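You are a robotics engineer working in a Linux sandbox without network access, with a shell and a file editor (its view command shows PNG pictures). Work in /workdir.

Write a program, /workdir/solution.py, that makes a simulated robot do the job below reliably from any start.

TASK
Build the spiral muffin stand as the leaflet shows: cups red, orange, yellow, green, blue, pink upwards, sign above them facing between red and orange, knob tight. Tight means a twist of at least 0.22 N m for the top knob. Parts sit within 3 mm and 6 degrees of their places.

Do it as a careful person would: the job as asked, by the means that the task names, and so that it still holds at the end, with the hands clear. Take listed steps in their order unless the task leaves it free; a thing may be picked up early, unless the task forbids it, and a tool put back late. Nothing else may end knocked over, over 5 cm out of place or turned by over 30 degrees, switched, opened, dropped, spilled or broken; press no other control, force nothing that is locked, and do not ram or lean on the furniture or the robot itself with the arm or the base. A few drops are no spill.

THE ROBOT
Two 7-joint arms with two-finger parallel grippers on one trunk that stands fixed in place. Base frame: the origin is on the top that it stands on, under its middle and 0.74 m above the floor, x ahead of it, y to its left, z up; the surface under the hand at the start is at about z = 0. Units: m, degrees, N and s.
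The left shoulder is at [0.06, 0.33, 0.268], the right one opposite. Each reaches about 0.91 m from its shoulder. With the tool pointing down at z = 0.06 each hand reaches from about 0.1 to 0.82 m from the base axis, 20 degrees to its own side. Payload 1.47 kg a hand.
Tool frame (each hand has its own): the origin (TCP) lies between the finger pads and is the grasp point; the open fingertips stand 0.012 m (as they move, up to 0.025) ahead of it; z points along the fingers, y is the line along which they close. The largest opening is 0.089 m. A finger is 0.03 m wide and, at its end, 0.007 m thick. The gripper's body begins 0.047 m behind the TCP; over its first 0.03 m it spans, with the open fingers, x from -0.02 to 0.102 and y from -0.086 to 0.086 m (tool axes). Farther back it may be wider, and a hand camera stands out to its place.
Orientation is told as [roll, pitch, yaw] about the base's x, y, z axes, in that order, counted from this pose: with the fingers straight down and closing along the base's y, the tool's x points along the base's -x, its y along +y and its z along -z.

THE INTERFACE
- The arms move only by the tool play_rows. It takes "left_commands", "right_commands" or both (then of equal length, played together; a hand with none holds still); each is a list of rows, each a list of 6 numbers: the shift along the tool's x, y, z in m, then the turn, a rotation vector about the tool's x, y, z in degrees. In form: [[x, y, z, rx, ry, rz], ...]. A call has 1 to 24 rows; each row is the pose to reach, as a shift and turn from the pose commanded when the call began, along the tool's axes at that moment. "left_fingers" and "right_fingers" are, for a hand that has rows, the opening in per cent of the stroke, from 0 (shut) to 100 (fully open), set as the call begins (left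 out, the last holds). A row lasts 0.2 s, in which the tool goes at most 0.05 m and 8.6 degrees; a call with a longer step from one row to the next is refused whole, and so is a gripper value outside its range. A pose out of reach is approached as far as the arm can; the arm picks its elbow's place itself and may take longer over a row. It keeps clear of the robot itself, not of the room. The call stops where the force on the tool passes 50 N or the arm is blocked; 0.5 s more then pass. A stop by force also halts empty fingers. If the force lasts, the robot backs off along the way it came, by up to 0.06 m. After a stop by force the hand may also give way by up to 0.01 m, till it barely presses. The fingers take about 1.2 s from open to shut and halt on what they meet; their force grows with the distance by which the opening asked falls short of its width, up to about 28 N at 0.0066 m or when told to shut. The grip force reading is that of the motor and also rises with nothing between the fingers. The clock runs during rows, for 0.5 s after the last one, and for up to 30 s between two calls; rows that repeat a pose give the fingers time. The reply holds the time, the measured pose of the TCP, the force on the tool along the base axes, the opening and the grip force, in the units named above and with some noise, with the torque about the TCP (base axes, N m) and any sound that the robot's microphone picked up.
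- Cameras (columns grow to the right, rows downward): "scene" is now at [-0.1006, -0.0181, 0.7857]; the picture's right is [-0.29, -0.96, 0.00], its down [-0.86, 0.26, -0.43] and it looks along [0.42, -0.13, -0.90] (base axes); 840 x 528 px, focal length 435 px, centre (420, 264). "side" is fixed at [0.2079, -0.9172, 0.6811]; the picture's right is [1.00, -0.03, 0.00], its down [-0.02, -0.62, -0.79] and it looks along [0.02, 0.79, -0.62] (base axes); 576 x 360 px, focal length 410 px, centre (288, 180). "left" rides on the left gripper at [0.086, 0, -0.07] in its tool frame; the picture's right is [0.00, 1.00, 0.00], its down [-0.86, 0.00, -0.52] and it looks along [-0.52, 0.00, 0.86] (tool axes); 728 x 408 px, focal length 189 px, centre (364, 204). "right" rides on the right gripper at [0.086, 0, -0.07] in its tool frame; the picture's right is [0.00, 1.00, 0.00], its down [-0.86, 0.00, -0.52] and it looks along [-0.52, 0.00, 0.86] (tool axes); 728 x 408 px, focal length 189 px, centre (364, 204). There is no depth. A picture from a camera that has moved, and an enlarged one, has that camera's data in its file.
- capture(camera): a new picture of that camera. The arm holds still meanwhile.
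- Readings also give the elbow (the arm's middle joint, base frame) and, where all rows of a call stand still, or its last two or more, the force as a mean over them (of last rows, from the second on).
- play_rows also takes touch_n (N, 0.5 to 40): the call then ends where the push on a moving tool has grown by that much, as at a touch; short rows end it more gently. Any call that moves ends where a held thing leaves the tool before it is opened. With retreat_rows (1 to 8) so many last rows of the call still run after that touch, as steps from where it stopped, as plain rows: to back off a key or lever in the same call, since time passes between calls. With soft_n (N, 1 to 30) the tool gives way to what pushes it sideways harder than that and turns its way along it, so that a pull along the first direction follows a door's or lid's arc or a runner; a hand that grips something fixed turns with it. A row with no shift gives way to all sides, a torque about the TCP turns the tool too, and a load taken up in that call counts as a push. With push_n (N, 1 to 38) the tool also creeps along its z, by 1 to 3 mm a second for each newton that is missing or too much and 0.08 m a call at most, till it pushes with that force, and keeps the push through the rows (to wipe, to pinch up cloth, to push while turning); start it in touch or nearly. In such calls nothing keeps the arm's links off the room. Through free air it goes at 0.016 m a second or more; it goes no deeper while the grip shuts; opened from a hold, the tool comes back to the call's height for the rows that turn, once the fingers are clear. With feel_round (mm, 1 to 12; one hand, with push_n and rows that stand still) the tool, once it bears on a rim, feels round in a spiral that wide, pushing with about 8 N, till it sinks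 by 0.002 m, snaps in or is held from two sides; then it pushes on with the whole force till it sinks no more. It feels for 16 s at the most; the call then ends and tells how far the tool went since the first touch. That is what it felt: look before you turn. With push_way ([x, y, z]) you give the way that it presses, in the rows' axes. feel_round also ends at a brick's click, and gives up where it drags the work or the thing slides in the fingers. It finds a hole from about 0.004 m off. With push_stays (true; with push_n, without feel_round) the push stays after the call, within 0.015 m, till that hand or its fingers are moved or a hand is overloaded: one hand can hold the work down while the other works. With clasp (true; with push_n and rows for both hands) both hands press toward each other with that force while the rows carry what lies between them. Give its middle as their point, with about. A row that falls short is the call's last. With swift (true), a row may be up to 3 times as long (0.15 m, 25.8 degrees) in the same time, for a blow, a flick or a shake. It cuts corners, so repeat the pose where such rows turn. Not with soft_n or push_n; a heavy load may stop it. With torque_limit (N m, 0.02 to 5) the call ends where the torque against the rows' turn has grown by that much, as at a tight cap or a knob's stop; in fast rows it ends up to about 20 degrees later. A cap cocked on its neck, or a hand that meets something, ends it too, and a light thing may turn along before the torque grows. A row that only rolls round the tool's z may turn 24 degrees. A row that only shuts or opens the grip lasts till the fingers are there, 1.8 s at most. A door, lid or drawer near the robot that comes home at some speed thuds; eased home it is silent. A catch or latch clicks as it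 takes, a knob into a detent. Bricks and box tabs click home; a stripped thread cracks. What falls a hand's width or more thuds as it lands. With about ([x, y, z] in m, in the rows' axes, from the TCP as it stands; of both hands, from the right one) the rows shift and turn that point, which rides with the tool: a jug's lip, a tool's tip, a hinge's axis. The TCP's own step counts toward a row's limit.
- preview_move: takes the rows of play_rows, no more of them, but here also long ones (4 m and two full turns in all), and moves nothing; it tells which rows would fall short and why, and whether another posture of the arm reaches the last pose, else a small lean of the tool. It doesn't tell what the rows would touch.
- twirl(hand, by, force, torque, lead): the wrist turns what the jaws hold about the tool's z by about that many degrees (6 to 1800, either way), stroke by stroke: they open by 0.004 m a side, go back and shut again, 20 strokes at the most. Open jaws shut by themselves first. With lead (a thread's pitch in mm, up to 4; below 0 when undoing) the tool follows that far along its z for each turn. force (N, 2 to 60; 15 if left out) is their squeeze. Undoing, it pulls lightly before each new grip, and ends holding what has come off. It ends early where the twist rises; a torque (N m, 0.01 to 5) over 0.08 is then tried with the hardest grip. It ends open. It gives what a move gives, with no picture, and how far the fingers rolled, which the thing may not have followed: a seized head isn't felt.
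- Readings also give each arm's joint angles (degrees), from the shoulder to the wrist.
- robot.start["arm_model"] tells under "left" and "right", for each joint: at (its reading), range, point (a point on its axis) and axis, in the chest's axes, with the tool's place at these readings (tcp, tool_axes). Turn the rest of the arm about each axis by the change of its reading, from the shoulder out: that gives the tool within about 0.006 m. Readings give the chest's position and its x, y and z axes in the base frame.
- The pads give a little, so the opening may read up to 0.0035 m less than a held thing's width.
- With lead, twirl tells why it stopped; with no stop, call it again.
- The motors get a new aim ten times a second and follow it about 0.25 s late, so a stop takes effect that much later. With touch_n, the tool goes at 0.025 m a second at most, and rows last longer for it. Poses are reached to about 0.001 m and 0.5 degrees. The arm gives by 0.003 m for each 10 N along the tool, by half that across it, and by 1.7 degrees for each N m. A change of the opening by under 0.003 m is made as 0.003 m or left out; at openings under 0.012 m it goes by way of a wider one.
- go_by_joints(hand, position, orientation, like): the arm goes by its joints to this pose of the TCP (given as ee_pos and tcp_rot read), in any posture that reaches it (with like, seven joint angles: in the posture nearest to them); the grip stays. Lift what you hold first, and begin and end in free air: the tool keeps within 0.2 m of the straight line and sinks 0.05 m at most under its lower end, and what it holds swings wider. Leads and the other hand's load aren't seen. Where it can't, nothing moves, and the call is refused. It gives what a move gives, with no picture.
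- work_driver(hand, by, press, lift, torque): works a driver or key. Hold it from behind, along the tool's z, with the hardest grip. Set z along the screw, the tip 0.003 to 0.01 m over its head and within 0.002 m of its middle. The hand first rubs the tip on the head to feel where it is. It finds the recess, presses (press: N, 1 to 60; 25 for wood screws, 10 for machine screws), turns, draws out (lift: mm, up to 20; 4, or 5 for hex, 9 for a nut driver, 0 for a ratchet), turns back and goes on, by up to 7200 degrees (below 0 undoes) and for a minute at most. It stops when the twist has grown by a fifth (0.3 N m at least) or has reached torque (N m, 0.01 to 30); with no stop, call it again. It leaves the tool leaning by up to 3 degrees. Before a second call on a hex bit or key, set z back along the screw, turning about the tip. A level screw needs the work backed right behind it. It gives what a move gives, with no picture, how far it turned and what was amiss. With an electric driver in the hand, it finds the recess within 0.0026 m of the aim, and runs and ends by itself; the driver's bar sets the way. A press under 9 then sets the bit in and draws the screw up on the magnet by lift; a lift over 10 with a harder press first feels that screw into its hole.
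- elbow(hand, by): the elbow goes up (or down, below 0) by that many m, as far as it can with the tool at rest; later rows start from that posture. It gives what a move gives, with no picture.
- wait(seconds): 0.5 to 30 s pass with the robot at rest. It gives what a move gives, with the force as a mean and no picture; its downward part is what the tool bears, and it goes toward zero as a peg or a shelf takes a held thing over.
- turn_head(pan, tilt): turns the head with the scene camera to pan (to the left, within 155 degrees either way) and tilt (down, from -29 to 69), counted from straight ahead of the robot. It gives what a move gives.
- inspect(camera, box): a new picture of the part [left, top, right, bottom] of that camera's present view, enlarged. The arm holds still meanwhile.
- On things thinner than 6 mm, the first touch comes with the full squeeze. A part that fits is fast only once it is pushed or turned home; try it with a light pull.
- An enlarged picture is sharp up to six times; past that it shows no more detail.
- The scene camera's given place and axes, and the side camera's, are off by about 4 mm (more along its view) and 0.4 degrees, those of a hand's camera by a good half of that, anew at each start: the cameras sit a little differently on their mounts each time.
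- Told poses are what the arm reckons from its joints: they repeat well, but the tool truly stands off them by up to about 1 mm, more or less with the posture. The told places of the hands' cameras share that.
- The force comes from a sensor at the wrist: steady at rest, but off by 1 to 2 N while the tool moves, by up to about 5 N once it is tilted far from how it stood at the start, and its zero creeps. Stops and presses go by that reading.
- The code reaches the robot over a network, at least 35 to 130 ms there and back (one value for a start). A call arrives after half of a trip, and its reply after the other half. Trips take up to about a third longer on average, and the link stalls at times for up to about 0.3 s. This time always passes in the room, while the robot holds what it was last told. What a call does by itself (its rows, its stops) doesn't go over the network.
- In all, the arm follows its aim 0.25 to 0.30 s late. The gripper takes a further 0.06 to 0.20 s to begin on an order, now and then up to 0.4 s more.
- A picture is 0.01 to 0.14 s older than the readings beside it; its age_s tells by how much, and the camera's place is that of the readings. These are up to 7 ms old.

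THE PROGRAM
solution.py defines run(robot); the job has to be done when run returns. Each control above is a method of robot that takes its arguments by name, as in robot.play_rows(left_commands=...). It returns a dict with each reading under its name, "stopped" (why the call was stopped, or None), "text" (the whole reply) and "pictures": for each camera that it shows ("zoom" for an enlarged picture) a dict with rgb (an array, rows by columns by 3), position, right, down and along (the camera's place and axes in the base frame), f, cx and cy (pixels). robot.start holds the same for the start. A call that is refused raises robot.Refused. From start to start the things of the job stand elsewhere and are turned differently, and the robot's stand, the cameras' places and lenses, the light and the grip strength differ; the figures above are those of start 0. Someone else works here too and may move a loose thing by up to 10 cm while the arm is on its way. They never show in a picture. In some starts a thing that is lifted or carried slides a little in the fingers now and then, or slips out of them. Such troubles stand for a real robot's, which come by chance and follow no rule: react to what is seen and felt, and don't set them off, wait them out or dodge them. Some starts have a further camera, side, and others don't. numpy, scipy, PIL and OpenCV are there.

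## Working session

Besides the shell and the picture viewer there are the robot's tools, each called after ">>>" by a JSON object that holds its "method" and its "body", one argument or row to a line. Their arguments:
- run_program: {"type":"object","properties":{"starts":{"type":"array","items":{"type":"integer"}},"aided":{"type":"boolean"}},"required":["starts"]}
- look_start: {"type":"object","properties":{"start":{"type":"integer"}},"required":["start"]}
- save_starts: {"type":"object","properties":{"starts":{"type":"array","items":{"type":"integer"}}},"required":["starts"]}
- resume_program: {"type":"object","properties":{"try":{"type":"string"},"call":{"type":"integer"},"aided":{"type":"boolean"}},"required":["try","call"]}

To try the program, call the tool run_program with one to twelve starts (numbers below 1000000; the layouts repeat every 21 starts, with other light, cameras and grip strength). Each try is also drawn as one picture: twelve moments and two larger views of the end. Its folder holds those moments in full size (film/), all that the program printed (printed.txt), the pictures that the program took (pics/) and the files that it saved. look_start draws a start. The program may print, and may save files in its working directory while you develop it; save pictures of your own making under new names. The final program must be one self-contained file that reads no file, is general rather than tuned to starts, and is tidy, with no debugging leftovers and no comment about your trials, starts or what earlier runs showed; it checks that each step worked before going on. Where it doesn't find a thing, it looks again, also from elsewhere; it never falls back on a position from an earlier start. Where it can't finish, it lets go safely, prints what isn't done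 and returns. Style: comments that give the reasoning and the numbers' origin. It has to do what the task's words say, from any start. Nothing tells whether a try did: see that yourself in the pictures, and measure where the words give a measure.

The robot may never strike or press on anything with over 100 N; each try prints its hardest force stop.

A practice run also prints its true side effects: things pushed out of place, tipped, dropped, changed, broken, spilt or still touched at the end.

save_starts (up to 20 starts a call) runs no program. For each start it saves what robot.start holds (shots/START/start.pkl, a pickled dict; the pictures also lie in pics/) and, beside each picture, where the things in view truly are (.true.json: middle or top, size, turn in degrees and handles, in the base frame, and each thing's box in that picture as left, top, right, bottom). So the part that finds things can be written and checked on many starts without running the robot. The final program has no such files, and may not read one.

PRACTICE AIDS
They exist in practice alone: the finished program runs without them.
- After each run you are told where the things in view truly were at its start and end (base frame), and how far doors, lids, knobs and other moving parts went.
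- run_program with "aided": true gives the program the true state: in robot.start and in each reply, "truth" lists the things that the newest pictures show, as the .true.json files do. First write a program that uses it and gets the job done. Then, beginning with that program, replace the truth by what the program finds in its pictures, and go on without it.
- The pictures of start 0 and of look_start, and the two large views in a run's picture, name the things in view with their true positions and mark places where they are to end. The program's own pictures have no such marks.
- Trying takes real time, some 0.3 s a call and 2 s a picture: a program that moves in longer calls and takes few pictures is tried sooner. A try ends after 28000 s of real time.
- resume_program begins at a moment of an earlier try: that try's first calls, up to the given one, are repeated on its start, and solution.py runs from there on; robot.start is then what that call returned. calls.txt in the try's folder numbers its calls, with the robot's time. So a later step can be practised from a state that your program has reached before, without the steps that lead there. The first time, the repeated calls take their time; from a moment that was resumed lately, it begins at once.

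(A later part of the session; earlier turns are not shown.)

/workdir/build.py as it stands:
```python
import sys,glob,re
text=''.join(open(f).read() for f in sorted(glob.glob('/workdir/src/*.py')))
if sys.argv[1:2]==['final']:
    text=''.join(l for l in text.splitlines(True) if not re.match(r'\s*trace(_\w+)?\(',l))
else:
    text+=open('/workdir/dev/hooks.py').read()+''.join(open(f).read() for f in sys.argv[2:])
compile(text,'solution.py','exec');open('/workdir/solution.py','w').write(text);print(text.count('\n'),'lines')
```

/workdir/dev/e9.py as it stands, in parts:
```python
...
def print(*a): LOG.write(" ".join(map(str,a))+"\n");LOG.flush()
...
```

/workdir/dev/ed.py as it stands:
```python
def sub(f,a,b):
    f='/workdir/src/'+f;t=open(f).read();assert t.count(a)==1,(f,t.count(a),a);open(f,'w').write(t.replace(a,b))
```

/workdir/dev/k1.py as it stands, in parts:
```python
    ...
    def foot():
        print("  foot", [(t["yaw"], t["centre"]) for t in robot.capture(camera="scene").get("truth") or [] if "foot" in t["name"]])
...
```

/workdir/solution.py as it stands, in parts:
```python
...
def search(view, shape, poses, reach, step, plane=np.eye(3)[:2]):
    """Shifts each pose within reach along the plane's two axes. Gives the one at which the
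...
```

>>> {"method": "resume_program", "body": {
  "try": "048_start191",
  "call": 819,
  "aided": false
}}

```text
start 191: the program ran to its end; ended at 1414 s after 111 calls; force stops 0; side effects: none; picture: runs/051_start191/film.png
truly, at the start (base frame, m): stand foot middle [0.267, -0.195, 0.122], turned -94.0 degrees; thick collar middle [0.521, -0.289, 0.009], turned 164.0 degrees; stand arm middle [0.076, 0.095, 0.013], turned 159.0 degrees; red muffin cup middle [0.311, -0.532, 0.014], turned -86.0 degrees; stand arm middle [0.286, -0.025, 0.013], turned -106.0 degrees; orange muffin cup middle [0.456, 0.045, 0.014], turned -71.0 degrees; stand arm middle [0.24, 0.185, 0.013], turned -178.0 degrees; yellow muffin cup middle [0.519, -0.416, 0.014], turned -37.0 degrees; stand arm middle [0.208, -0.383, 0.013], turned -160.0 degrees; green muffin cup middle [0.203, 0.041, 0.014], turned -106.0 degrees; stand arm middle [0.083, -0.197, 0.013], turned 134.0 degrees; blue muffin cup middle [0.086, -0.468, 0.014], turned -110.0 degrees; stand arm middle [0.459, -0.15, 0.013], turned 117.0 degrees; pink muffin cup middle [0.358, 0.128, 0.014], turned -104.0 degrees; name sign middle [0.339, -0.37, 0.013], turned -64.0 degrees; thin collar middle [0.353, -0.046, 0.004], turned 100.0 degrees
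truly, at the end (base frame, m): stand foot middle [0.359, -0.209, 0.122], turned -95.0 degrees; thick collar middle [0.359, -0.209, 0.031], turned -95.0 degrees; stand arm middle [0.396, -0.191, 0.105], turned 25.0 degrees; red muffin cup middle [0.352, -0.293, 0.061], turned 163.0 degrees; stand arm middle [0.355, -0.25, 0.053], turned -95.0 degrees; orange muffin cup middle [0.428, -0.257, 0.087], turned -107.0 degrees; stand arm middle [0.393, -0.232, 0.079], turned -35.0 degrees; yellow muffin cup middle [0.435, -0.173, 0.113], turned 18.0 degrees; stand arm middle [0.321, -0.226, 0.182], turned -156.0 degrees; green muffin cup middle [0.366, -0.125, 0.138], turned -66.0 degrees; stand arm middle [0.325, -0.185, 0.156], turned 144.0 degrees; blue muffin cup middle [0.29, -0.16, 0.164], turned 65.0 degrees; stand arm middle [0.362, -0.167, 0.13], turned 85.0 degrees; pink muffin cup middle [0.281, -0.244, 0.19], turned -170.0 degrees; name sign middle [0.359, -0.21, 0.208], turned 24.0 degrees; thin collar middle [0.359, -0.209, 0.224], turned 84.0 degrees
The knob has borne a twist of 0.34 N m.
The muffin stand is built.
```

```bash
cd /workdir; d=$(ls -d runs/051*); cat $d/printed.txt; grep -v "route\|watch" $d/log.txt | cut -c1-220; ls $d | grep fit.*jpg | tr '\n' ' '
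```

```text
The knob has borne a twist of 0.34 N m.
The muffin stand is built.
1236.6 #830 turn 0.1084 0.6656 [0.09 1.00 0.00 mm 0.00 0.00 -9.00]
1236.6 #831 cup red cup [0.34 -0.71 1.03 mm 0.00 0.00 0.00] 1 1
1236.6 #832 cup orange cup [0.20 0.44 1.21 mm 0.00 0.00 0.00] 1 1
1236.6 #833 cup yellow cup [-0.03 0.81 0.91 mm 0.00 0.00 -0.00] 0.9333 1
1236.6 #834 cup green cup [-0.66 1.19 -0.52 mm 0.00 0.00 0.00] 0.9333 1
1236.6 #835 cup blue cup [-0.05 0.65 -1.61 mm 0.00 0.00 0.00] 0.9667 0.9876
1236.6 #836 cup pink cup [0.41 -0.80 -1.58 mm 0.00 0.00 0.00] 0.9444 0.941
1249.5 #843    swing off left [-90 -20 0 55 0 145 0] [-86 -20 -2 55 -1 145 2]
1293.3 #876    swing off left [-90 -20 0 55 0 145 0] [-84 -20 -2 55 -1 145 2]
1308.7 #891 stock 10 views; missing ['knob'] errors [] fallen []
1317.9 #899 knob on stud right [-0.36 -1.23 0.23 mm 0.00 0.00 -0.00] 0.7949
1323.7 #901 gripped 0.0331 20.5 [2.2 -0.6 -0.2]
1377.9 #902    STOP twirl the twist at the wrist rose to the torque asked for
1377.9 #902 twirl the twist at the wrist rose to the torque asked for <358.8 -206.9 260.7 y-175.9 l179.3> 383 81.1
1388.9 #906    STOP play_rows stopped in row 21 (right hand): the torque grew by the amount asked; the commanded pose is now the measured one
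1388.9 #906 tighten 0.34 stopped in row 21 (right hand): the torque grew by the amount asked; the commanded pose is now the measured one 21 -0.1 89
1392.5 #910 seat knob [0.18 -0.68 -1.73 mm 0.00 0.24 -0.00] 0.6832 
1403.6 #920 turn 0.7192 0.7953 [1.00 0.07 0.00 mm 0.00 0.00 -1.50]
1403.6 #921 cup red cup [1.25 -2.65 0.90 mm 0.00 0.00 0.00] 1 1
1403.6 #922 cup orange cup [0.24 -2.24 1.44 mm 0.00 0.00 0.00] 1 1
1403.6 #923 cup yellow cup [-1.10 -1.42 1.31 mm 0.00 0.00 -0.00] 0.9333 0.9957
1403.6 #924 cup green cup [-1.94 -0.25 0.15 mm 0.00 0.00 0.00] 0.9333 1
1403.6 #925 cup blue cup [-0.85 -0.12 -0.00 mm 0.00 0.00 0.00] 0.9667 0.9794
1403.6 #926 cup pink cup [0.51 -1.47 -0.04 mm 0.00 0.00 0.00] 0.9444 0.9891
1414.1 #930    swing off left [-90 -20 0 55 0 145 0] [-85 -20 -2 55 -1 145 2]
1414.1 #930 END real 383 s
fit001.jpg fit002.jpg fit003.jpg fit004.jpg fit005.jpg fit006.jpg fit007.jpg fit008.jpg fit009.jpg fit010.jpg fit011.jpg fit012.jpg fit013.jpg fit014.jpg fit015.jpg fit016.jpg fit017.jpg fit018.jpg fit019.jpg fit020.jpg fit021.jpg fit022.jpg fit023.jpg fit024.jpg fit025.jpg fit026.jpg fit027.jpg fit028.jpg 
```

```bash
cd /workdir; python build.py final; awk 'length>120 {print FILENAME": "FNR": "length}' solution.py; grep -n "trace\|pickle\|open(\|truth\|TWIST" solution.py; sed -n '/^SNUG/,/^GUARD/p;/    def grip(self/,/    def check_grip/p;/    def tighten/,/    def let_go/p;/    def find_turn/,/    def shift_stand/p;/    def recount/,$p' solution.py
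```

```text
2211 lines
solution.py: 2028: 121
SNUG = 0.3  # N m end the knob's quick turning; that leaves it at 0.22 to 0.28, too near the mark
FIRM = 0.34  # N m are then aimed at; from about 0.39 on, the whole stand may turn on the table
TIGHT = 0.25  # N m will do where the fingers slip sooner: the 0.22 asked for, and twice the sensor's scatter
THREAD = 1.25  # mm, the pitch of the M8 stud
THREAD_LENGTH = 0.008  # the knob's way from where the thread takes it to its seat
GUARD = 8  # N: a move in what should be free air ends at this touch, well over the sensor's errors
    def grip(self, hand, kind):
        """Shuts the fingers, and tells whether they stand at that kind's width, which may read 3.5 mm short."""
        self.rig.jaws(hand, 0.0)
        return -0.004 < self.rig.width(hand) - kind.width < 0.002

    def fetch(self, plan):
        """Takes the part and carries it to where its straight way down begins."""
        rig, hand, part, kind = self.rig, plan.hand, plan.part, plan.kind
        self.room.rests, part.kind = plan.rests, kind
        landing, part.pose = plan.landing(), part.pose @ upright(0, 0, 0, plan.spin)
        rig.jaws(hand, opening_for(kind))
        self.begin_visit(hand, plan.fetch_joints, landing, kind, bool(plan.back))
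        # It is looked at again just before the fingers go round it, as someone may have moved it meanwhile.
        over = 0.0 if plan.back else max(kind.height + 0.012, 0.03)
        for reach, back, height, row in ((0.012, plan.back, over, 0.005), (0.004, 0.0, 0.0, 0.004)):
            self.locate(hand, part, reach)
            if rig.glide(hand, shifted(backed(part.pose @ plan.grasp, back), height * UP), row, touch_n=4):
                raise Trouble(f"something is in the way of the fingers at the {part.name}")
        if not alike(rig.tool(hand), part.pose @ plan.grasp, 0.003):
            self.room.barred[hand].append(landing)
            raise NoWay(f"the {hand} hand falls short of the {part.name}")
        if not self.grip(hand, kind):
            self.refuted.append(copy.copy(part))
            raise Trouble(f"the fingers did not close on the {part.name}")
        self.load = Load(hand, part, inverse(rig.tool(hand)) @ part.pose)
        self.load.pose[1, 3] -= apply(self.load.pose, (kind.middle, 0, kind.height))[1]  # the fingers have centred it
        self.room.parts.remove(part)
        self.end_visit()
        self.begin_visit(hand, plan.place_joints, plan.target @ plan.grasp, kind)

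    def check_grip(self, view, target):
    def tighten(self, hand, twist):
        """Turns the knob on by up to 12 degrees, each worth about 0.012 N m, and tells whether it bore
        that twist. Only a slow turn tells: a quick one reads too high, and at rest the reading fades."""
        self.rig.jaws(hand, 0.0)
        rows = [[0, 0, 0, 0, 0, row / 2] for row in range(1, 25)]
        stop = self.rig.call("play_rows", **{hand + "_commands": rows}, torque_limit=twist)
        self.let_go()
        return "torque grew" in (stop or "")

    def screw_home(self, hand, home):
        """Turns the knob on its stud, three turns at a time; about six bring it home. The hand drifts
        meanwhile, so it is set back each time to the axis and height of home, the tool's pose at the end."""
        rig, self.load = self.rig, None
        for height in (THREAD_LENGTH / 2, 0, 0, 0, 0, 0):
            stop = rig.call("twirl", hand=hand, by=1080, force=15, torque=SNUG, lead=THREAD) or ""
            if "nothing" in stop:
                raise Trouble("the knob has come off the stud")
            self.let_go()
            back = max(rig.arms[hand].hand * rig.joints(hand)[6] - 140, 0)  # the wrist ends at 175 degrees
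            rolled = turn("z", yaw_of(rig.tool(hand) @ inverse(home)) + back)
            rig.glide(hand, pose_of(home[:3, 3] + height * UP, rolled @ home[:3, :3]))
            for twist in (FIRM, TIGHT) if "rose to the torque" in stop else ():
                if self.tighten(hand, twist):
                    print(f"The knob has borne a twist of {twist} N m.")
                    return
        raise Trouble("the knob does not get tight")

    def let_go(self):
    def find_turn(self, hand):
        """The stand may have turned along with the knob, by up to 24 degrees; the spiral shows it from above."""
        foot, shape = self.stand[0], Group(self.stand, self.stand[0].pose)
        view = self.look(hand, foot.pose[:3, 3] + 0.12 * UP, PEG_OUT + 0.04)
        poses = [foot.pose @ upright(0, 0, 0, angle) for angle in np.arange(-27, 28, 1.5)]
        here, (there, pose) = search(view, shape, [foot.pose], 0.002, 0.001)[0], search(view, shape, poses, 0.008, 0.001)
        if there > max(0.33, here + 0.1):
            self.move_stand(pose)

    def is_gone(self, hand, cup):
        """Whether the hand's camera has the cup's place in view, but no cup there."""
        others = [part for part in self.stand if part is not cup]
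        view = self.look(hand, apply(cup.pose, CUP.shape.points), 0.01, others)
        pose = search(view, CUP.shape, [cup.pose], 0.004, 0.001)[1]
        pose = refine([view], CUP.shape, pose, np.array([0.001, 0.001, 0.002, 0, 0, 0]))[0]
        return view.shows(cup) > 0.5 and support(view, CUP.shape, pose) < 0.35

    def check_cups(self):
        """Only its weight holds a cup, so all are looked over from above before the sign, at the end
        and after any trouble. Gives those that are gone from their pegs; they are to do again."""
        eye, axes = self.stand[0].pose[:3, 3] + 0.46 * UP, [tool_axes(way, -15) for way in range(0, 360, 30)]
        cups, gone = [part for part in self.stand if part.kind is CUP], []
        for hand in sorted(self.calibrated):
            if cups and self.place_camera(hand, [eye] * len(axes), axes):
                self.find_turn(hand)
                gone = [cup for cup in cups if self.is_gone(hand, cup)]
                break
        for cup in gone:
            self.stand.remove(cup)
            self.todo.append(TURNS[cup.name])
            self.upset.add(cup.name)
        return gone

    def put_on(self):
        """Does the next step with the load."""
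        hand, part = self.load.hand, self.load.part
        target = self.line_up(STEPS[self.step][1])
        self.zero = self.rig.force(hand)
        if part.kind is KNOB:
            self.peg_on(target[2, 3] + THREAD_LENGTH)
            self.screw_home(hand, self.tool_at(target[2, 3]))
        elif part.kind is CUP:
            self.peg_on(target[2, 3])
        else:
            self.slide_on(target[2, 3])
        self.end_step(hand, part, target)

    def take_up_knob(self, target):
        """Looks for the knob on the stud, anywhere on its way down the thread, and screws it home from there."""
        if not (placing := self.access(KNOB, target)):
            return
        side, grip = np.unravel_index(placing.costs.argmin(), placing.costs.shape)
        hand, grasp = HANDS[side], grips_of(KNOB)[1][grip]
        self.rig.jaws(hand, opening_for(KNOB))
        self.begin_visit(hand, placing.joints[side, grip], target @ grasp, KNOB)
        view = self.look(hand, apply(target, KNOB.shape.points), 0.02, self.stand)
        poses = [shifted(target, height * UP) for height in np.arange(0, THREAD_LENGTH + 0.003, 0.001)]
        pose = search(view, KNOB.shape, poses, 0.001, 0.0005)[1]
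        pose = refine([view], KNOB.shape, pose, np.array([0.0005, 0.0005, 0.002, 0, 0, 0]))[0]
        if support(view, KNOB.shape, pose) < 0.45:
            raise Trouble("the knob is neither on the table nor on the stud")
        if self.rig.glide(hand, pose @ grasp, 0.005, touch_n=4) or not self.grip(hand, KNOB):
            raise Trouble("the fingers did not get round the knob on the stud")
        self.screw_home(hand, shifted(pose, (target - pose)[2, 3] * UP) @ grasp)
        self.end_step(hand, Part("knob", KNOB, target), target)

    def end_step(self, hand, part, target):
        self.let_go()
        self.rig.glide(hand, shifted(self.rig.tool(hand), 0.05 * UP), 0.015)
        self.check_seat(hand, part, target)
        self.end_visit()
        if self.step in (TURNS["sign"], len(STEPS)) and (gone := self.check_cups()):
            raise Trouble(f"the {gone[0].name} is no longer on its peg")

    # ----- The whole job -----

    def shift_stand(self, pose):
    def recount(self):
        """If the next part is missing from the table, it may have slid into its place on the stand."""
        name, place = STEPS[self.step]
        target, ways = self.stand[0].pose @ place, np.arange(0, 360, 30.0)
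        if sum(part.name == name for part in self.loose) > TURNS[name] - self.step:
            return
        if name == "knob":
            return self.take_up_knob(target)
        eyes = target[:3, 3] * (1, 1, 0) - 0.12 * heading(ways) + 0.35 * UP
        for hand in sorted(self.calibrated):
            if self.place_camera(hand, eyes, [tool_axes(way, 0) for way in ways]):
                with contextlib.suppress(Trouble):
                    return self.check_seat(hand, Part(name, KIT[name], target), target)

    def get_ready(self):
        """At the start and after any trouble: empty hands, and a new look at everything."""
        self.free_hands()
        if not self.stand:
            self.first_look()
        self.choose_rests()
        self.check_cups()
        self.survey([STEPS[step][0] for step in self.todo])
        self.recount()
        if self.step < 2:
            self.choose_spiral()
        if (place := self.roomier_place()) is not None and self.shift_stand(place):
            self.get_ready()

    def build(self):
        """Goes on for as long as eight attempts or moves at the most lead to each further step."""
        ready, attempts = False, [0] * len(STEPS)
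        while self.todo:
            plan, attempts[self.step] = None, attempts[self.step] + 1
            try:
                if not ready:
                    self.get_ready()
                    ready = True
                if not self.todo:
                    return
                plan = self.next_move()
                self.fetch(plan)
                if stands_on_table(plan.target):
                    self.set_down(plan.target)
                    ready = not plan.kind.fallen
                else:
                    self.put_on()
            except Trouble as trouble:
                ready = False
                if plan and not isinstance(trouble, NoWay):
                    self.upset.add(plan.part.name)
                if self.todo and attempts[self.step] >= 8:
                    raise
                print(f"Looking again, since {trouble}.")


def run(robot):
    job = Job(robot)
    try:
        job.build()
        print("The muffin stand is built.")
    except Exception as error:  # whatever went wrong, the hands still have to let go safely
        print(f"Gave up: {error}. Not done: {', '.join(STEPS[step][0] for step in sorted(job.todo))}.")
    for clear in (job.free_hands, *(functools.partial(job.rest, hand) for hand in HANDS)):
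        try:
            clear()
        except Trouble as trouble:
            print(f"While the hands were cleared away: {trouble}.")
```

```bash
cd /workdir; python - <<'EOF'
exec(open('/workdir/dev/ed.py').read())
sub('j_job.py','''        here, (there, pose) = search(view, shape, [foot.pose], 0.002, 0.001)[0], search(view, shape, poses, 0.008, 0.001)
''','''        here = search(view, shape, [foot.pose], 0.002, 0.001)[0]
        there, pose = search(view, shape, poses, 0.008, 0.001)
''')
sub('j_job.py','''SNUG = 0.3  # N m end the knob's quick turning; that leaves it at 0.22 to 0.28, too near the mark
FIRM = 0.34  # N m are then aimed at; from about 0.39 on, the whole stand may turn on the table
''','''SNUG = 0.3  # N m end the knob's quick turning, in which the twist reads up to 0.08 too high
FIRM = 0.34  # N m are then aimed at in a slow turn; from about 0.39 on, the stand may turn on the table
''')
sub('j_job.py','''so all are looked over from above before the sign, at the end''','''so all are looked over from above before the sign, at the end''')
EOF
python build.py final; awk 'length>120 {print FILENAME": "FNR": "length}' solution.py; cp solution.py solution_052.py; cp -r src src_052; python -c "
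import runpy; runpy.run_path('solution.py'); print('loads')"
```

```text
2212 lines
loads
```

>>> {"method": "run_program", "body": {
  "starts": [50,300,301,302,303,304,305,306,307,308,309,310],
  "aided": false
}}

```text
start 50: the program ran to its end; ended at 1326 s after 897 calls; force stops 0; side effects: none; picture: runs/052_start50/film.png
truly, at the start (base frame, m): stand foot middle [0.29, -0.1, 0.122], turned -90.0 degrees; thick collar middle [0.41, 0.077, 0.009], turned 101.0 degrees; stand arm middle [0.269, 0.088, 0.013], turned 117.0 degrees; red muffin cup middle [0.312, -0.403, 0.014], turned 0.0 degrees; stand arm middle [0.446, -0.038, 0.013], turned -104.0 degrees; orange muffin cup middle [0.443, 0.22, 0.014], turned -17.0 degrees; stand arm middle [0.05, 0.116, 0.013], turned -147.0 degrees; yellow muffin cup middle [0.41, -0.42, 0.014], turned -99.0 degrees; stand arm middle [0.087, -0.496, 0.013], turned -30.0 degrees; green muffin cup middle [0.182, 0.209, 0.014], turned -71.0 degrees; stand arm middle [0.201, -0.277, 0.013], turned -95.0 degrees; blue muffin cup middle [0.223, -0.411, 0.014], turned -98.0 degrees; stand arm middle [0.288, -0.277, 0.013], turned -72.0 degrees; pink muffin cup middle [0.325, 0.205, 0.014], turned -97.0 degrees; name sign middle [0.448, -0.296, 0.013], turned -91.0 degrees; thin collar middle [0.168, -0.158, 0.004], turned 62.0 degrees
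truly, at the end (base frame, m): stand foot middle [0.29, -0.1, 0.122], turned -90.0 degrees; thick collar middle [0.29, -0.1, 0.031], turned -150.0 degrees; stand arm middle [0.326, -0.079, 0.079], turned 30.0 degrees; red muffin cup middle [0.364, -0.142, 0.061], turned -15.0 degrees; stand arm middle [0.29, -0.059, 0.105], turned 90.0 degrees; orange muffin cup middle [0.364, -0.058, 0.087], turned 134.0 degrees; stand arm middle [0.326, -0.121, 0.053], turned -30.0 degrees; yellow muffin cup middle [0.29, -0.016, 0.113], turned -9.0 degrees; stand arm middle [0.254, -0.121, 0.156], turned -150.0 degrees; green muffin cup middle [0.217, -0.058, 0.138], turned 19.0 degrees; stand arm middle [0.254, -0.08, 0.13], turned 150.0 degrees; blue muffin cup middle [0.217, -0.142, 0.164], turned -160.0 degrees; stand arm middle [0.29, -0.142, 0.182], turned -90.0 degrees; pink muffin cup middle [0.29, -0.185, 0.19], turned -157.0 degrees; name sign middle [0.292, -0.1, 0.208], turned 89.0 degrees; thin collar middle [0.291, -0.1, 0.225], turned 149.0 degrees
Looking again, since the orange cup does not lie as it was seen.
The knob has borne a twist of 0.25 N m.
The muffin stand is built.

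start 300: the program ran to its end; ended at 1347 s after 848 calls; force stops 0; side effects: none; picture: runs/052_start300/film.png
truly, at the start (base frame, m): stand foot middle [0.229, 0.098, 0.122], turned 175.0 degrees; thick collar middle [0.053, 0.217, 0.009], turned 4.0 degrees; stand arm middle [0.254, 0.242, 0.013], turned 175.0 degrees; red muffin cup middle [0.309, -0.19, 0.014], turned -101.0 degrees; stand arm middle [0.488, 0.256, 0.013], turned -49.0 degrees; orange muffin cup middle [0.439, 0.41, 0.014], turned 70.0 degrees; stand arm middle [0.395, 0.238, 0.013], turned 90.0 degrees; yellow muffin cup middle [0.417, -0.26, 0.014], turned 61.0 degrees; stand arm middle [0.144, -0.07, 0.013], turned 140.0 degrees; green muffin cup middle [0.18, 0.391, 0.014], turned -60.0 degrees; stand arm middle [0.111, -0.198, 0.013], turned -149.0 degrees; blue muffin cup middle [0.222, -0.182, 0.014], turned -104.0 degrees; stand arm middle [0.292, -0.056, 0.013], turned 148.0 degrees; pink muffin cup middle [0.328, 0.423, 0.014], turned 99.0 degrees; name sign middle [0.427, -0.127, 0.013], turned -101.0 degrees; thin collar middle [0.427, 0.041, 0.004], turned 104.0 degrees
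truly, at the end (base frame, m): stand foot middle [0.229, 0.098, 0.122], turned 175.0 degrees; thick collar middle [0.23, 0.098, 0.031], turned -6.0 degrees; stand arm middle [0.253, 0.132, 0.13], turned 55.0 degrees; red muffin cup middle [0.181, 0.028, 0.061], turned 134.0 degrees; stand arm middle [0.206, 0.064, 0.053], turned -125.0 degrees; orange muffin cup middle [0.265, 0.021, 0.087], turned 35.0 degrees; stand arm middle [0.247, 0.06, 0.079], turned -65.0 degrees; yellow muffin cup middle [0.314, 0.091, 0.113], turned 10.0 degrees; stand arm middle [0.212, 0.136, 0.156], turned 115.0 degrees; green muffin cup middle [0.278, 0.168, 0.138], turned -32.0 degrees; stand arm middle [0.188, 0.102, 0.182], turned 175.0 degrees; blue muffin cup middle [0.194, 0.175, 0.164], turned 161.0 degrees; stand arm middle [0.271, 0.094, 0.104], turned -5.0 degrees; pink muffin cup middle [0.145, 0.105, 0.19], turned 3.0 degrees; name sign middle [0.229, 0.096, 0.208], turned -5.0 degrees; thin collar middle [0.23, 0.098, 0.224], turned 114.0 degrees
Looking again, since the left arm was stopped on its way: stopped (left hand): the held thing left the tool; the commanded pose is now the measured one.
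The knob has borne a twist of 0.34 N m.
The muffin stand is built.

start 301: the program ran to its end; ended at 1149 s after 790 calls; force stops 0; side effects: none; picture: runs/052_start301/film.png
truly, at the start (base frame, m): stand foot middle [0.29, 0.2, 0.122], turned -90.0 degrees; thick collar middle [0.482, 0.161, 0.009], turned -81.0 degrees; stand arm middle [0.134, 0.427, 0.013], turned 175.0 degrees; red muffin cup middle [0.307, -0.145, 0.014], turned -90.0 degrees; stand arm middle [0.178, 0.334, 0.013], turned -164.0 degrees; orange muffin cup middle [0.43, 0.486, 0.014], turned -52.0 degrees; stand arm middle [0.443, 0.254, 0.013], turned -58.0 degrees; yellow muffin cup middle [0.413, -0.021, 0.014], turned -108.0 degrees; stand arm middle [0.113, 0.207, 0.013], turned 78.0 degrees; green muffin cup middle [0.154, 0.501, 0.014], turned -101.0 degrees; stand arm middle [0.176, 0.022, 0.013], turned -55.0 degrees; blue muffin cup middle [0.091, -0.085, 0.014], turned -99.0 degrees; stand arm middle [0.286, 0.03, 0.013], turned -80.0 degrees; pink muffin cup middle [0.332, 0.461, 0.014], turned -76.0 degrees; name sign middle [0.533, 0.083, 0.013], turned 41.0 degrees; thin collar middle [0.339, 0.585, 0.004], turned 25.0 degrees
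truly, at the end (base frame, m): stand foot middle [0.29, 0.2, 0.122], turned -90.0 degrees; thick collar middle [0.29, 0.2, 0.031], turned 29.0 degrees; stand arm middle [0.254, 0.179, 0.182], turned -150.0 degrees; red muffin cup middle [0.29, 0.116, 0.061], turned 14.0 degrees; stand arm middle [0.29, 0.159, 0.053], turned -90.0 degrees; orange muffin cup middle [0.363, 0.157, 0.087], turned -141.0 degrees; stand arm middle [0.254, 0.221, 0.156], turned 150.0 degrees; yellow muffin cup middle [0.363, 0.243, 0.113], turned -33.0 degrees; stand arm middle [0.29, 0.242, 0.13], turned 90.0 degrees; green muffin cup middle [0.29, 0.285, 0.138], turned -161.0 degrees; stand arm middle [0.326, 0.179, 0.079], turned -30.0 degrees; blue muffin cup middle [0.217, 0.242, 0.164], turned -70.0 degrees; stand arm middle [0.326, 0.221, 0.104], turned 30.0 degrees; pink muffin cup middle [0.217, 0.157, 0.19], turned 178.0 degrees; name sign middle [0.291, 0.199, 0.207], turned 30.0 degrees; thin collar middle [0.291, 0.2, 0.224], turned -30.0 degrees
The knob has borne a twist of 0.34 N m.
The muffin stand is built.

start 302: the program ran to its end; ended at 1323 s after 864 calls; force stops 0; side effects: none; picture: runs/052_start302/film.png
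truly, at the start (base frame, m): stand foot middle [0.29, -0.1, 0.122], turned -90.0 degrees; thick collar middle [0.409, 0.077, 0.009], turned 101.0 degrees; stand arm middle [0.269, 0.088, 0.013], turned 117.0 degrees; red muffin cup middle [0.312, -0.403, 0.014], turned 0.0 degrees; stand arm middle [0.446, -0.038, 0.013], turned -104.0 degrees; orange muffin cup middle [0.443, 0.22, 0.014], turned -17.0 degrees; stand arm middle [0.05, 0.116, 0.013], turned -147.0 degrees; yellow muffin cup middle [0.41, -0.419, 0.014], turned -99.0 degrees; stand arm middle [0.087, -0.496, 0.013], turned -30.0 degrees; green muffin cup middle [0.182, 0.209, 0.014], turned -71.0 degrees; stand arm middle [0.201, -0.277, 0.013], turned -95.0 degrees; blue muffin cup middle [0.223, -0.411, 0.014], turned -98.0 degrees; stand arm middle [0.288, -0.277, 0.013], turned -72.0 degrees; pink muffin cup middle [0.325, 0.205, 0.014], turned -97.0 degrees; name sign middle [0.448, -0.296, 0.013], turned -91.0 degrees; thin collar middle [0.168, -0.158, 0.004], turned 62.0 degrees
truly, at the end (base frame, m): stand foot middle [0.29, -0.1, 0.122], turned -90.0 degrees; thick collar middle [0.29, -0.1, 0.031], turned -150.0 degrees; stand arm middle [0.326, -0.079, 0.079], turned 30.0 degrees; red muffin cup middle [0.363, -0.142, 0.061], turned -15.0 degrees; stand arm middle [0.29, -0.059, 0.105], turned 90.0 degrees; orange muffin cup middle [0.363, -0.058, 0.087], turned -62.0 degrees; stand arm middle [0.326, -0.121, 0.053], turned -30.0 degrees; yellow muffin cup middle [0.289, -0.015, 0.113], turned -9.0 degrees; stand arm middle [0.254, -0.121, 0.156], turned -150.0 degrees; green muffin cup middle [0.217, -0.058, 0.138], turned 63.0 degrees; stand arm middle [0.254, -0.079, 0.13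], turned 150.0 degrees; blue muffin cup middle [0.217, -0.143, 0.164], turned -159.0 degrees; stand arm middle [0.29, -0.141, 0.182], turned -90.0 degrees; pink muffin cup middle [0.29, -0.185, 0.19], turned -157.0 degrees; name sign middle [0.292, -0.1, 0.208], turned 90.0 degrees; thin collar middle [0.29, -0.1, 0.224], turned 150.0 degrees
The knob has borne a twist of 0.34 N m.
The muffin stand is built.

start 303: the program ran to its end; ended at 1183 s after 810 calls; force stops 0; side effects: none; picture: runs/052_start303/film.png
truly, at the start (base frame, m): stand foot middle [0.285, -0.198, 0.122], turned -92.0 degrees; thick collar middle [0.32, 0.169, 0.009], turned 0.0 degrees; stand arm middle [0.207, -0.025, 0.013], turned 87.0 degrees; red muffin cup middle [0.308, -0.545, 0.014], turned -58.0 degrees; stand arm middle [0.08, 0.184, 0.013], turned -174.0 degrees; orange muffin cup middle [0.459, 0.05, 0.014], turned 62.0 degrees; stand arm middle [0.347, -0.042, 0.013], turned -138.0 degrees; yellow muffin cup middle [0.277, -0.4, 0.014], turned -98.0 degrees; stand arm middle [0.108, -0.066, 0.013], turned 107.0 degrees; green muffin cup middle [0.205, 0.087, 0.014], turned -66.0 degrees; stand arm middle [0.132, -0.191, 0.013], turned 135.0 degrees; blue muffin cup middle [0.129, -0.481, 0.014], turned -79.0 degrees; stand arm middle [0.158, -0.402, 0.013], turned 170.0 degrees; pink muffin cup middle [0.337, 0.06, 0.014], turned -90.0 degrees; name sign middle [0.461, -0.394, 0.013], turned -49.0 degrees; thin collar middle [0.462, -0.071, 0.004], turned -22.0 degrees
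truly, at the end (base frame, m): stand foot middle [0.285, -0.198, 0.122], turned -92.0 degrees; thick collar middle [0.285, -0.198, 0.031], turned 147.0 degrees; stand arm middle [0.321, -0.178, 0.079], turned 28.0 degrees; red muffin cup middle [0.357, -0.242, 0.061], turned -150.0 degrees; stand arm middle [0.25, -0.176, 0.13], turned 148.0 degrees; orange muffin cup middle [0.36, -0.158, 0.087], turned 90.0 degrees; stand arm middle [0.286, -0.157, 0.105], turned 88.0 degrees; yellow muffin cup middle [0.288, -0.114, 0.113], turned 5.0 degrees; stand arm middle [0.283, -0.24, 0.182], turned -92.0 degrees; green muffin cup middle [0.213, -0.153, 0.138], turned -22.0 degrees; stand arm middle [0.32, -0.22, 0.053], turned -32.0 degrees; blue muffin cup middle [0.21, -0.238, 0.164], turned -51.0 degrees; stand arm middle [0.248, -0.218, 0.156], turned -152.0 degrees; pink muffin cup middle [0.282, -0.283, 0.19], turned -138.0 degrees; name sign middle [0.287, -0.198, 0.208], turned 87.0 degrees; thin collar middle [0.285, -0.198, 0.224], turned -33.0 degrees
The knob has borne a twist of 0.34 N m.
The muffin stand is built.

start 304: the program ran to its end; ended at 1597 s after 1006 calls; force stops 0; side effects: none; picture: runs/052_start304/film.png
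truly, at the start (base frame, m): stand foot middle [0.259, 0.234, 0.122], turned -88.0 degrees; thick collar middle [0.298, 0.375, 0.009], turned -120.0 degrees; stand arm middle [0.15, 0.447, 0.013], turned -107.0 degrees; red muffin cup middle [0.308, -0.094, 0.014], turned -108.0 degrees; stand arm middle [0.429, 0.156, 0.013], turned 93.0 degrees; orange muffin cup middle [0.396, 0.436, 0.014], turned 105.0 degrees; stand arm middle [0.183, 0.565, 0.013], turned 166.0 degrees; yellow muffin cup middle [0.414, -0.12, 0.014], turned -71.0 degrees; stand arm middle [0.126, 0.058, 0.013], turned 18.0 degrees; green muffin cup middle [0.225, 0.492, 0.014], turned -90.0 degrees; stand arm middle [0.259, 0.031, 0.013], turned -110.0 degrees; blue muffin cup middle [0.173, -0.122, 0.014], turned -98.0 degrees; stand arm middle [0.609, 0.116, 0.013], turned -58.0 degrees; pink muffin cup middle [0.305, 0.506, 0.014], turned -88.0 degrees; name sign middle [0.445, -0.005, 0.013], turned -89.0 degrees; thin collar middle [0.379, 0.303, 0.004], turned -153.0 degrees
truly, at the end (base frame, m): stand foot middle [0.259, 0.234, 0.122], turned -88.0 degrees; thick collar middle [0.259, 0.233, 0.031], turned -88.0 degrees; stand arm middle [0.258, 0.275, 0.156], turned 91.0 degrees; red muffin cup middle [0.187, 0.189, 0.061], turned -91.0 degrees; stand arm middle [0.295, 0.214, 0.104], turned -28.0 degrees; orange muffin cup middle [0.262, 0.149, 0.087], turned -17.0 degrees; stand arm middle [0.294, 0.256, 0.13], turned 32.0 degrees; yellow muffin cup middle [0.334, 0.194, 0.113], turned -158.0 degrees; stand arm middle [0.222, 0.253, 0.182], turned 151.0 degrees; green muffin cup middle [0.331, 0.278, 0.138], turned -88.0 degrees; stand arm middle [0.224, 0.212, 0.053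], turned -148.0 degrees; blue muffin cup middle [0.257, 0.319, 0.164], turned -37.0 degrees; stand arm middle [0.26, 0.192, 0.079], turned -88.0 degrees; pink muffin cup middle [0.185, 0.274, 0.19], turned -87.0 degrees; name sign middle [0.258, 0.232, 0.207], turned -29.0 degrees; thin collar middle [0.259, 0.233, 0.224], turned -149.0 degrees
Looking again, since the arm has slid too far in the fingers.
Looking again, since the arm slipped out of the fingers.
Looking again, since the arm has slid too far in the fingers.
The knob has borne a twist of 0.34 N m.
The muffin stand is built.

start 305: the program ran to its end; ended at 1372 s after 931 calls; force stops 0; side effects: none; picture: runs/052_start305/film.png
truly, at the start (base frame, m): stand foot middle [0.303, -0.075, 0.122], turned -90.0 degrees; thick collar middle [0.422, 0.115, 0.009], turned 172.0 degrees; stand arm middle [0.053, 0.127, 0.013], turned 66.0 degrees; red muffin cup middle [0.281, -0.311, 0.014], turned -107.0 degrees; stand arm middle [0.127, -0.151, 0.013], turned -72.0 degrees; orange muffin cup middle [0.443, 0.241, 0.014], turned -18.0 degrees; stand arm middle [0.219, 0.098, 0.013], turned 154.0 degrees; yellow muffin cup middle [0.323, -0.423, 0.014], turned -92.0 degrees; stand arm middle [0.471, -0.157, 0.013], turned -92.0 degrees; green muffin cup middle [0.157, 0.207, 0.014], turned -96.0 degrees; stand arm middle [0.136, -0.514, 0.013], turned -164.0 degrees; blue muffin cup middle [0.177, -0.378, 0.014], turned -95.0 degrees; stand arm middle [0.264, -0.223, 0.013], turned 174.0 degrees; pink muffin cup middle [0.336, 0.211, 0.014], turned -90.0 degrees; name sign middle [0.46, -0.278, 0.013], turned -111.0 degrees; thin collar middle [0.489, 0.144, 0.004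], turned 51.0 degrees
truly, at the end (base frame, m): stand foot middle [0.303, -0.075, 0.122], turned -90.0 degrees; thick collar middle [0.303, -0.074, 0.031], turned 151.0 degrees; stand arm middle [0.303, -0.116, 0.182], turned -90.0 degrees; red muffin cup middle [0.377, -0.116, 0.061], turned -121.0 degrees; stand arm middle [0.267, -0.054, 0.13], turned 150.0 degrees; orange muffin cup middle [0.376, -0.032, 0.087], turned 72.0 degrees; stand arm middle [0.303, -0.033, 0.104], turned 90.0 degrees; yellow muffin cup middle [0.303, 0.01, 0.113], turned -32.0 degrees; stand arm middle [0.339, -0.095, 0.053], turned -30.0 degrees; green muffin cup middle [0.23, -0.032, 0.138], turned 55.0 degrees; stand arm middle [0.267, -0.096, 0.156], turned -150.0 degrees; blue muffin cup middle [0.23, -0.117, 0.164], turned 71.0 degrees; stand arm middle [0.339, -0.054, 0.079], turned 30.0 degrees; pink muffin cup middle [0.303, -0.159, 0.19], turned -165.0 degrees; name sign middle [0.305, -0.075, 0.207], turned 90.0 degrees; thin collar middle [0.304, -0.074, 0.224], turned 30.0 degrees
Looking again, since the arm does not lie as it was seen.
Looking again, since the left arm found no free way.
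The knob has borne a twist of 0.34 N m.
The muffin stand is built.

start 306: the program ran to its end; ended at 872 s after 488 calls; force stops 0; side effects: none; picture: runs/052_start306/film.png
truly, at the start (base frame, m): stand foot middle [0.146, 0.014, 0.122], turned 90.0 degrees; thick collar middle [0.286, 0.105, 0.009], turned 99.0 degrees; stand arm middle [0.21, 0.189, 0.013], turned 110.0 degrees; red muffin cup middle [0.315, -0.341, 0.014], turned -25.0 degrees; stand arm middle [0.063, 0.213, 0.013], turned -151.0 degrees; orange muffin cup middle [0.403, 0.345, 0.014], turned 56.0 degrees; stand arm middle [0.434, 0.189, 0.013], turned 97.0 degrees; yellow muffin cup middle [0.528, -0.224, 0.014], turned -91.0 degrees; stand arm middle [0.185, -0.397, 0.013], turned 139.0 degrees; green muffin cup middle [0.314, 0.189, 0.014], turned -91.0 degrees; stand arm middle [0.272, -0.17, 0.013], turned -118.0 degrees; blue muffin cup middle [0.169, -0.197, 0.014], turned -66.0 degrees; stand arm middle [0.29, -0.006, 0.013], turned 60.0 degrees; pink muffin cup middle [0.276, 0.311, 0.014], turned -65.0 degrees; name sign middle [0.467, -0.087, 0.013], turned -86.0 degrees; thin collar middle [0.461, -0.174, 0.004], turned 162.0 degrees
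truly, at the end (base frame, m): stand foot middle [0.146, 0.014, 0.122], turned 90.0 degrees; thick collar middle [0.146, 0.014, 0.031], turned 148.0 degrees; stand arm middle [0.146, 0.055, 0.13], turned 90.0 degrees; red muffin cup middle [0.315, -0.341, 0.014], turned -25.0 degrees; stand arm middle [0.063, 0.213, 0.013], turned -151.0 degrees; orange muffin cup middle [0.403, 0.345, 0.014], turned 56.0 degrees; stand arm middle [0.182, -0.006, 0.079], turned -30.0 degrees; yellow muffin cup middle [0.528, -0.224, 0.014], turned -91.0 degrees; stand arm middle [0.11, 0.035, 0.156], turned 150.0 degrees; green muffin cup middle [0.314, 0.189, 0.014], turned -91.0 degrees; stand arm middle [0.146, -0.027, 0.053], turned -90.0 degrees; blue muffin cup middle [0.169, -0.197, 0.014], turned -66.0 degrees; stand arm middle [0.182, 0.035, 0.104], turned 30.0 degrees; pink muffin cup middle [0.276, 0.311, 0.014], turned -65.0 degrees; name sign middle [0.467, -0.087, 0.013], turned -86.0 degrees; thin collar middle [0.461, -0.174, 0.004], turned 162.0 degrees
Looking again, since the right arm found no free way.
Looking again, since the arm does not lie as it was seen.
Looking again, since no hand can take the arm to its place.
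Looking again, since no hand can take the arm to its place.
Looking again, since no hand can take the arm to its place.
Looking again, since no hand can take the arm to its place.
Looking again, since no hand can take the arm to its place.
Gave up: no hand can take the arm to its place. Not done: arm, red cup, orange cup, yellow cup, green cup, blue cup, pink cup, sign, thin collar, knob.

start 307: the program ran to its end; ended at 1307 s after 876 calls; force stops 0; side effects: none; picture: runs/052_start307/film.png
truly, at the start (base frame, m): stand foot middle [0.285, -0.043, 0.122], turned -83.0 degrees; thick collar middle [0.115, -0.102, 0.009], turned -44.0 degrees; stand arm middle [0.418, 0.023, 0.013], turned 88.0 degrees; red muffin cup middle [0.305, -0.363, 0.014], turned -97.0 degrees; stand arm middle [0.173, 0.125, 0.013], turned 78.0 degrees; orange muffin cup middle [0.476, 0.144, 0.014], turned -75.0 degrees; stand arm middle [0.366, 0.139, 0.013], turned -2.0 degrees; yellow muffin cup middle [0.457, -0.292, 0.014], turned -108.0 degrees; stand arm middle [0.029, -0.144, 0.013], turned 63.0 degrees; green muffin cup middle [0.205, 0.274, 0.014], turned -103.0 degrees; stand arm middle [0.491, -0.004, 0.013], turned -88.0 degrees; blue muffin cup middle [0.201, -0.338, 0.014], turned -86.0 degrees; stand arm middle [0.188, -0.221, 0.013], turned -93.0 degrees; pink muffin cup middle [0.39, 0.22, 0.014], turned -77.0 degrees; name sign middle [0.32, -0.218, 0.013], turned -56.0 degrees; thin collar middle [0.365, 0.325, 0.004], turned -108.0 degrees
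truly, at the end (base frame, m): stand foot middle [0.285, -0.043, 0.122], turned -83.0 degrees; thick collar middle [0.285, -0.043, 0.031], turned 36.0 degrees; stand arm middle [0.28, -0.002, 0.105], turned 97.0 degrees; red muffin cup middle [0.362, -0.077, 0.061], turned 104.0 degrees; stand arm middle [0.323, -0.059, 0.053], turned -24.0 degrees; orange muffin cup middle [0.354, 0.007, 0.087], turned 21.0 degrees; stand arm middle [0.319, -0.018, 0.079], turned 36.0 degrees; yellow muffin cup middle [0.276, 0.041, 0.113], turned -40.0 degrees; stand arm middle [0.29, -0.084, 0.182], turned -83.0 degrees; green muffin cup middle [0.207, -0.009, 0.138], turned -171.0 degrees; stand arm middle [0.247, -0.027, 0.13], turned 157.0 degrees; blue muffin cup middle [0.217, -0.094, 0.164], turned 25.0 degrees; stand arm middle [0.252, -0.068, 0.156], turned -143.0 degrees; pink muffin cup middle [0.295, -0.127, 0.19], turned -54.0 degrees; name sign middle [0.287, -0.042, 0.208], turned 96.0 degrees; thin collar middle [0.286, -0.042, 0.224], turned -84.0 degrees
Looking again, since the thick collar slipped out of the fingers.
Looking again, since the pink cup is not seen in the fingers as it was gripped.
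The knob has borne a twist of 0.34 N m.
The muffin stand is built.

start 308: the program ran to its end; ended at 1221 s after 814 calls; force stops 0; side effects: none; picture: runs/052_start308/film.png
truly, at the start (base frame, m): stand foot middle [0.289, -0.201, 0.122], turned -90.0 degrees; thick collar middle [0.431, 0.153, 0.009], turned 94.0 degrees; stand arm middle [0.116, -0.036, 0.013], turned 14.0 degrees; red muffin cup middle [0.321, -0.505, 0.014], turned -81.0 degrees; stand arm middle [0.168, -0.173, 0.013], turned 90.0 degrees; orange muffin cup middle [0.411, 0.068, 0.014], turned -117.0 degrees; stand arm middle [0.279, -0.033, 0.013], turned 68.0 degrees; yellow muffin cup middle [0.401, -0.509, 0.014], turned -92.0 degrees; stand arm middle [0.202, -0.398, 0.013], turned 150.0 degrees; green muffin cup middle [0.213, 0.134, 0.014], turned 71.0 degrees; stand arm middle [0.495, -0.483, 0.013], turned -52.0 degrees; blue muffin cup middle [0.083, -0.447, 0.014], turned -60.0 degrees; stand arm middle [0.322, -0.37, 0.013], turned -94.0 degrees; pink muffin cup middle [0.318, 0.134, 0.014], turned -109.0 degrees; name sign middle [0.467, -0.29, 0.013], turned -94.0 degrees; thin collar middle [0.467, -0.031, 0.004], turned -77.0 degrees
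truly, at the end (base frame, m): stand foot middle [0.289, -0.201, 0.122], turned -90.0 degrees; thick collar middle [0.289, -0.201, 0.031], turned 148.0 degrees; stand arm middle [0.289, -0.243, 0.182], turned -91.0 degrees; red muffin cup middle [0.363, -0.243, 0.061], turned -127.0 degrees; stand arm middle [0.325, -0.222, 0.053], turned -30.0 degrees; orange muffin cup middle [0.362, -0.159, 0.087], turned -27.0 degrees; stand arm middle [0.289, -0.16, 0.104], turned 90.0 degrees; yellow muffin cup middle [0.29, -0.117, 0.113], turned -3.0 degrees; stand arm middle [0.253, -0.18, 0.13], turned 150.0 degrees; green muffin cup middle [0.216, -0.158, 0.138], turned 147.0 degrees; stand arm middle [0.325, -0.18, 0.079], turned 30.0 degrees; blue muffin cup middle [0.216, -0.243, 0.164], turned -45.0 degrees; stand arm middle [0.253, -0.222, 0.156], turned -151.0 degrees; pink muffin cup middle [0.288, -0.286, 0.19], turned -110.0 degrees; name sign middle [0.291, -0.201, 0.208], turned 89.0 degrees; thin collar middle [0.29, -0.201, 0.224], turned -91.0 degrees
The knob has borne a twist of 0.34 N m.
The muffin stand is built.

start 309: the program ran to its end; ended at 1234 s after 799 calls; force stops 0; side effects: none; picture: runs/052_start309/film.png
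truly, at the start (base frame, m): stand foot middle [0.29, 0.1, 0.122], turned -90.0 degrees; thick collar middle [0.251, 0.302, 0.009], turned -71.0 degrees; stand arm middle [0.112, 0.509, 0.013], turned 92.0 degrees; red muffin cup middle [0.308, -0.192, 0.014], turned -82.0 degrees; stand arm middle [0.374, 0.276, 0.013], turned 106.0 degrees; orange muffin cup middle [0.463, 0.417, 0.014], turned -165.0 degrees; stand arm middle [0.455, 0.293, 0.013], turned 108.0 degrees; yellow muffin cup middle [0.466, -0.196, 0.014], turned -57.0 degrees; stand arm middle [0.186, -0.068, 0.013], turned -135.0 degrees; green muffin cup middle [0.19, 0.432, 0.014], turned -87.0 degrees; stand arm middle [0.163, 0.225, 0.013], turned 180.0 degrees; blue muffin cup middle [0.179, -0.214, 0.014], turned -92.0 degrees; stand arm middle [0.507, -0.08, 0.013], turned 52.0 degrees; pink muffin cup middle [0.328, 0.391, 0.014], turned -101.0 degrees; name sign middle [0.399, -0.066, 0.013], turned -147.0 degrees; thin collar middle [0.294, 0.482, 0.004], turned -54.0 degrees
truly, at the end (base frame, m): stand foot middle [0.289, 0.1, 0.122], turned -91.0 degrees; thick collar middle [0.289, 0.1, 0.031], turned -150.0 degrees; stand arm middle [0.254, 0.121, 0.182], turned 149.0 degrees; red muffin cup middle [0.216, 0.059, 0.061], turned 127.0 degrees; stand arm middle [0.325, 0.079, 0.104], turned -31.0 degrees; orange muffin cup middle [0.289, 0.015, 0.087], turned 44.0 degrees; stand arm middle [0.325, 0.121, 0.13], turned 29.0 degrees; yellow muffin cup middle [0.362, 0.057, 0.113], turned -74.0 degrees; stand arm middle [0.253, 0.08, 0.053], turned -150.0 degrees; green muffin cup middle [0.363, 0.142, 0.138], turned -59.0 degrees; stand arm middle [0.29, 0.142, 0.156], turned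 89.0 degrees; blue muffin cup middle [0.29, 0.185, 0.164], turned -77.0 degrees; stand arm middle [0.289, 0.059, 0.079], turned -91.0 degrees; pink muffin cup middle [0.216, 0.144, 0.19], turned -164.0 degrees; name sign middle [0.289, 0.099, 0.207], turned -31.0 degrees; thin collar middle [0.289, 0.1, 0.224], turned -91.0 degrees
The knob has borne a twist of 0.34 N m.
The muffin stand is built.

start 310: the program ran to its end; ended at 1197 s after 821 calls; force stops 0; side effects: none; picture: runs/052_start310/film.png
truly, at the start (base frame, m): stand foot middle [0.24, -0.221, 0.122], turned 87.0 degrees; thick collar middle [0.21, 0.032, 0.009], turned 96.0 degrees; stand arm middle [0.162, -0.063, 0.013], turned -132.0 degrees; red muffin cup middle [0.312, -0.505, 0.014], turned -77.0 degrees; stand arm middle [0.287, -0.051, 0.013], turned 63.0 degrees; orange muffin cup middle [0.472, 0.059, 0.014], turned 6.0 degrees; stand arm middle [0.383, -0.079, 0.013], turned 85.0 degrees; yellow muffin cup middle [0.472, -0.355, 0.014], turned -53.0 degrees; stand arm middle [0.494, -0.259, 0.013], turned -24.0 degrees; green muffin cup middle [0.12, 0.075, 0.014], turned 107.0 degrees; stand arm middle [0.111, -0.465, 0.013], turned -176.0 degrees; blue muffin cup middle [0.227, -0.521, 0.014], turned -102.0 degrees; stand arm middle [0.254, -0.384, 0.013], turned -156.0 degrees; pink muffin cup middle [0.282, 0.159, 0.014], turned 69.0 degrees; name sign middle [0.364, -0.395, 0.013], turned -71.0 degrees; thin collar middle [0.455, -0.105, 0.004], turned -23.0 degrees
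truly, at the end (base frame, m): stand foot middle [0.24, -0.221, 0.122], turned 87.0 degrees; thick collar middle [0.24, -0.221, 0.031], turned 147.0 degrees; stand arm middle [0.238, -0.262, 0.053], turned -93.0 degrees; red muffin cup middle [0.236, -0.306, 0.061], turned -96.0 degrees; stand arm middle [0.275, -0.243, 0.079], turned -33.0 degrees; orange muffin cup middle [0.312, -0.267, 0.087], turned -146.0 degrees; stand arm middle [0.277, -0.202, 0.104], turned 27.0 degrees; yellow muffin cup middle [0.316, -0.182, 0.112], turned -25.0 degrees; stand arm middle [0.242, -0.18, 0.13], turned 87.0 degrees; green muffin cup middle [0.245, -0.137, 0.138], turned 150.0 degrees; stand arm middle [0.206, -0.199, 0.156], turned 147.0 degrees; blue muffin cup middle [0.169, -0.174, 0.164], turned 0.0 degrees; stand arm middle [0.203, -0.24, 0.182], turned -153.0 degrees; pink muffin cup middle [0.165, -0.259, 0.19], turned -71.0 degrees; name sign middle [0.241, -0.223, 0.208], turned 26.0 degrees; thin collar middle [0.241, -0.221, 0.224], turned -34.0 degrees
The knob has borne a twist of 0.34 N m.
The muffin stand is built.
```

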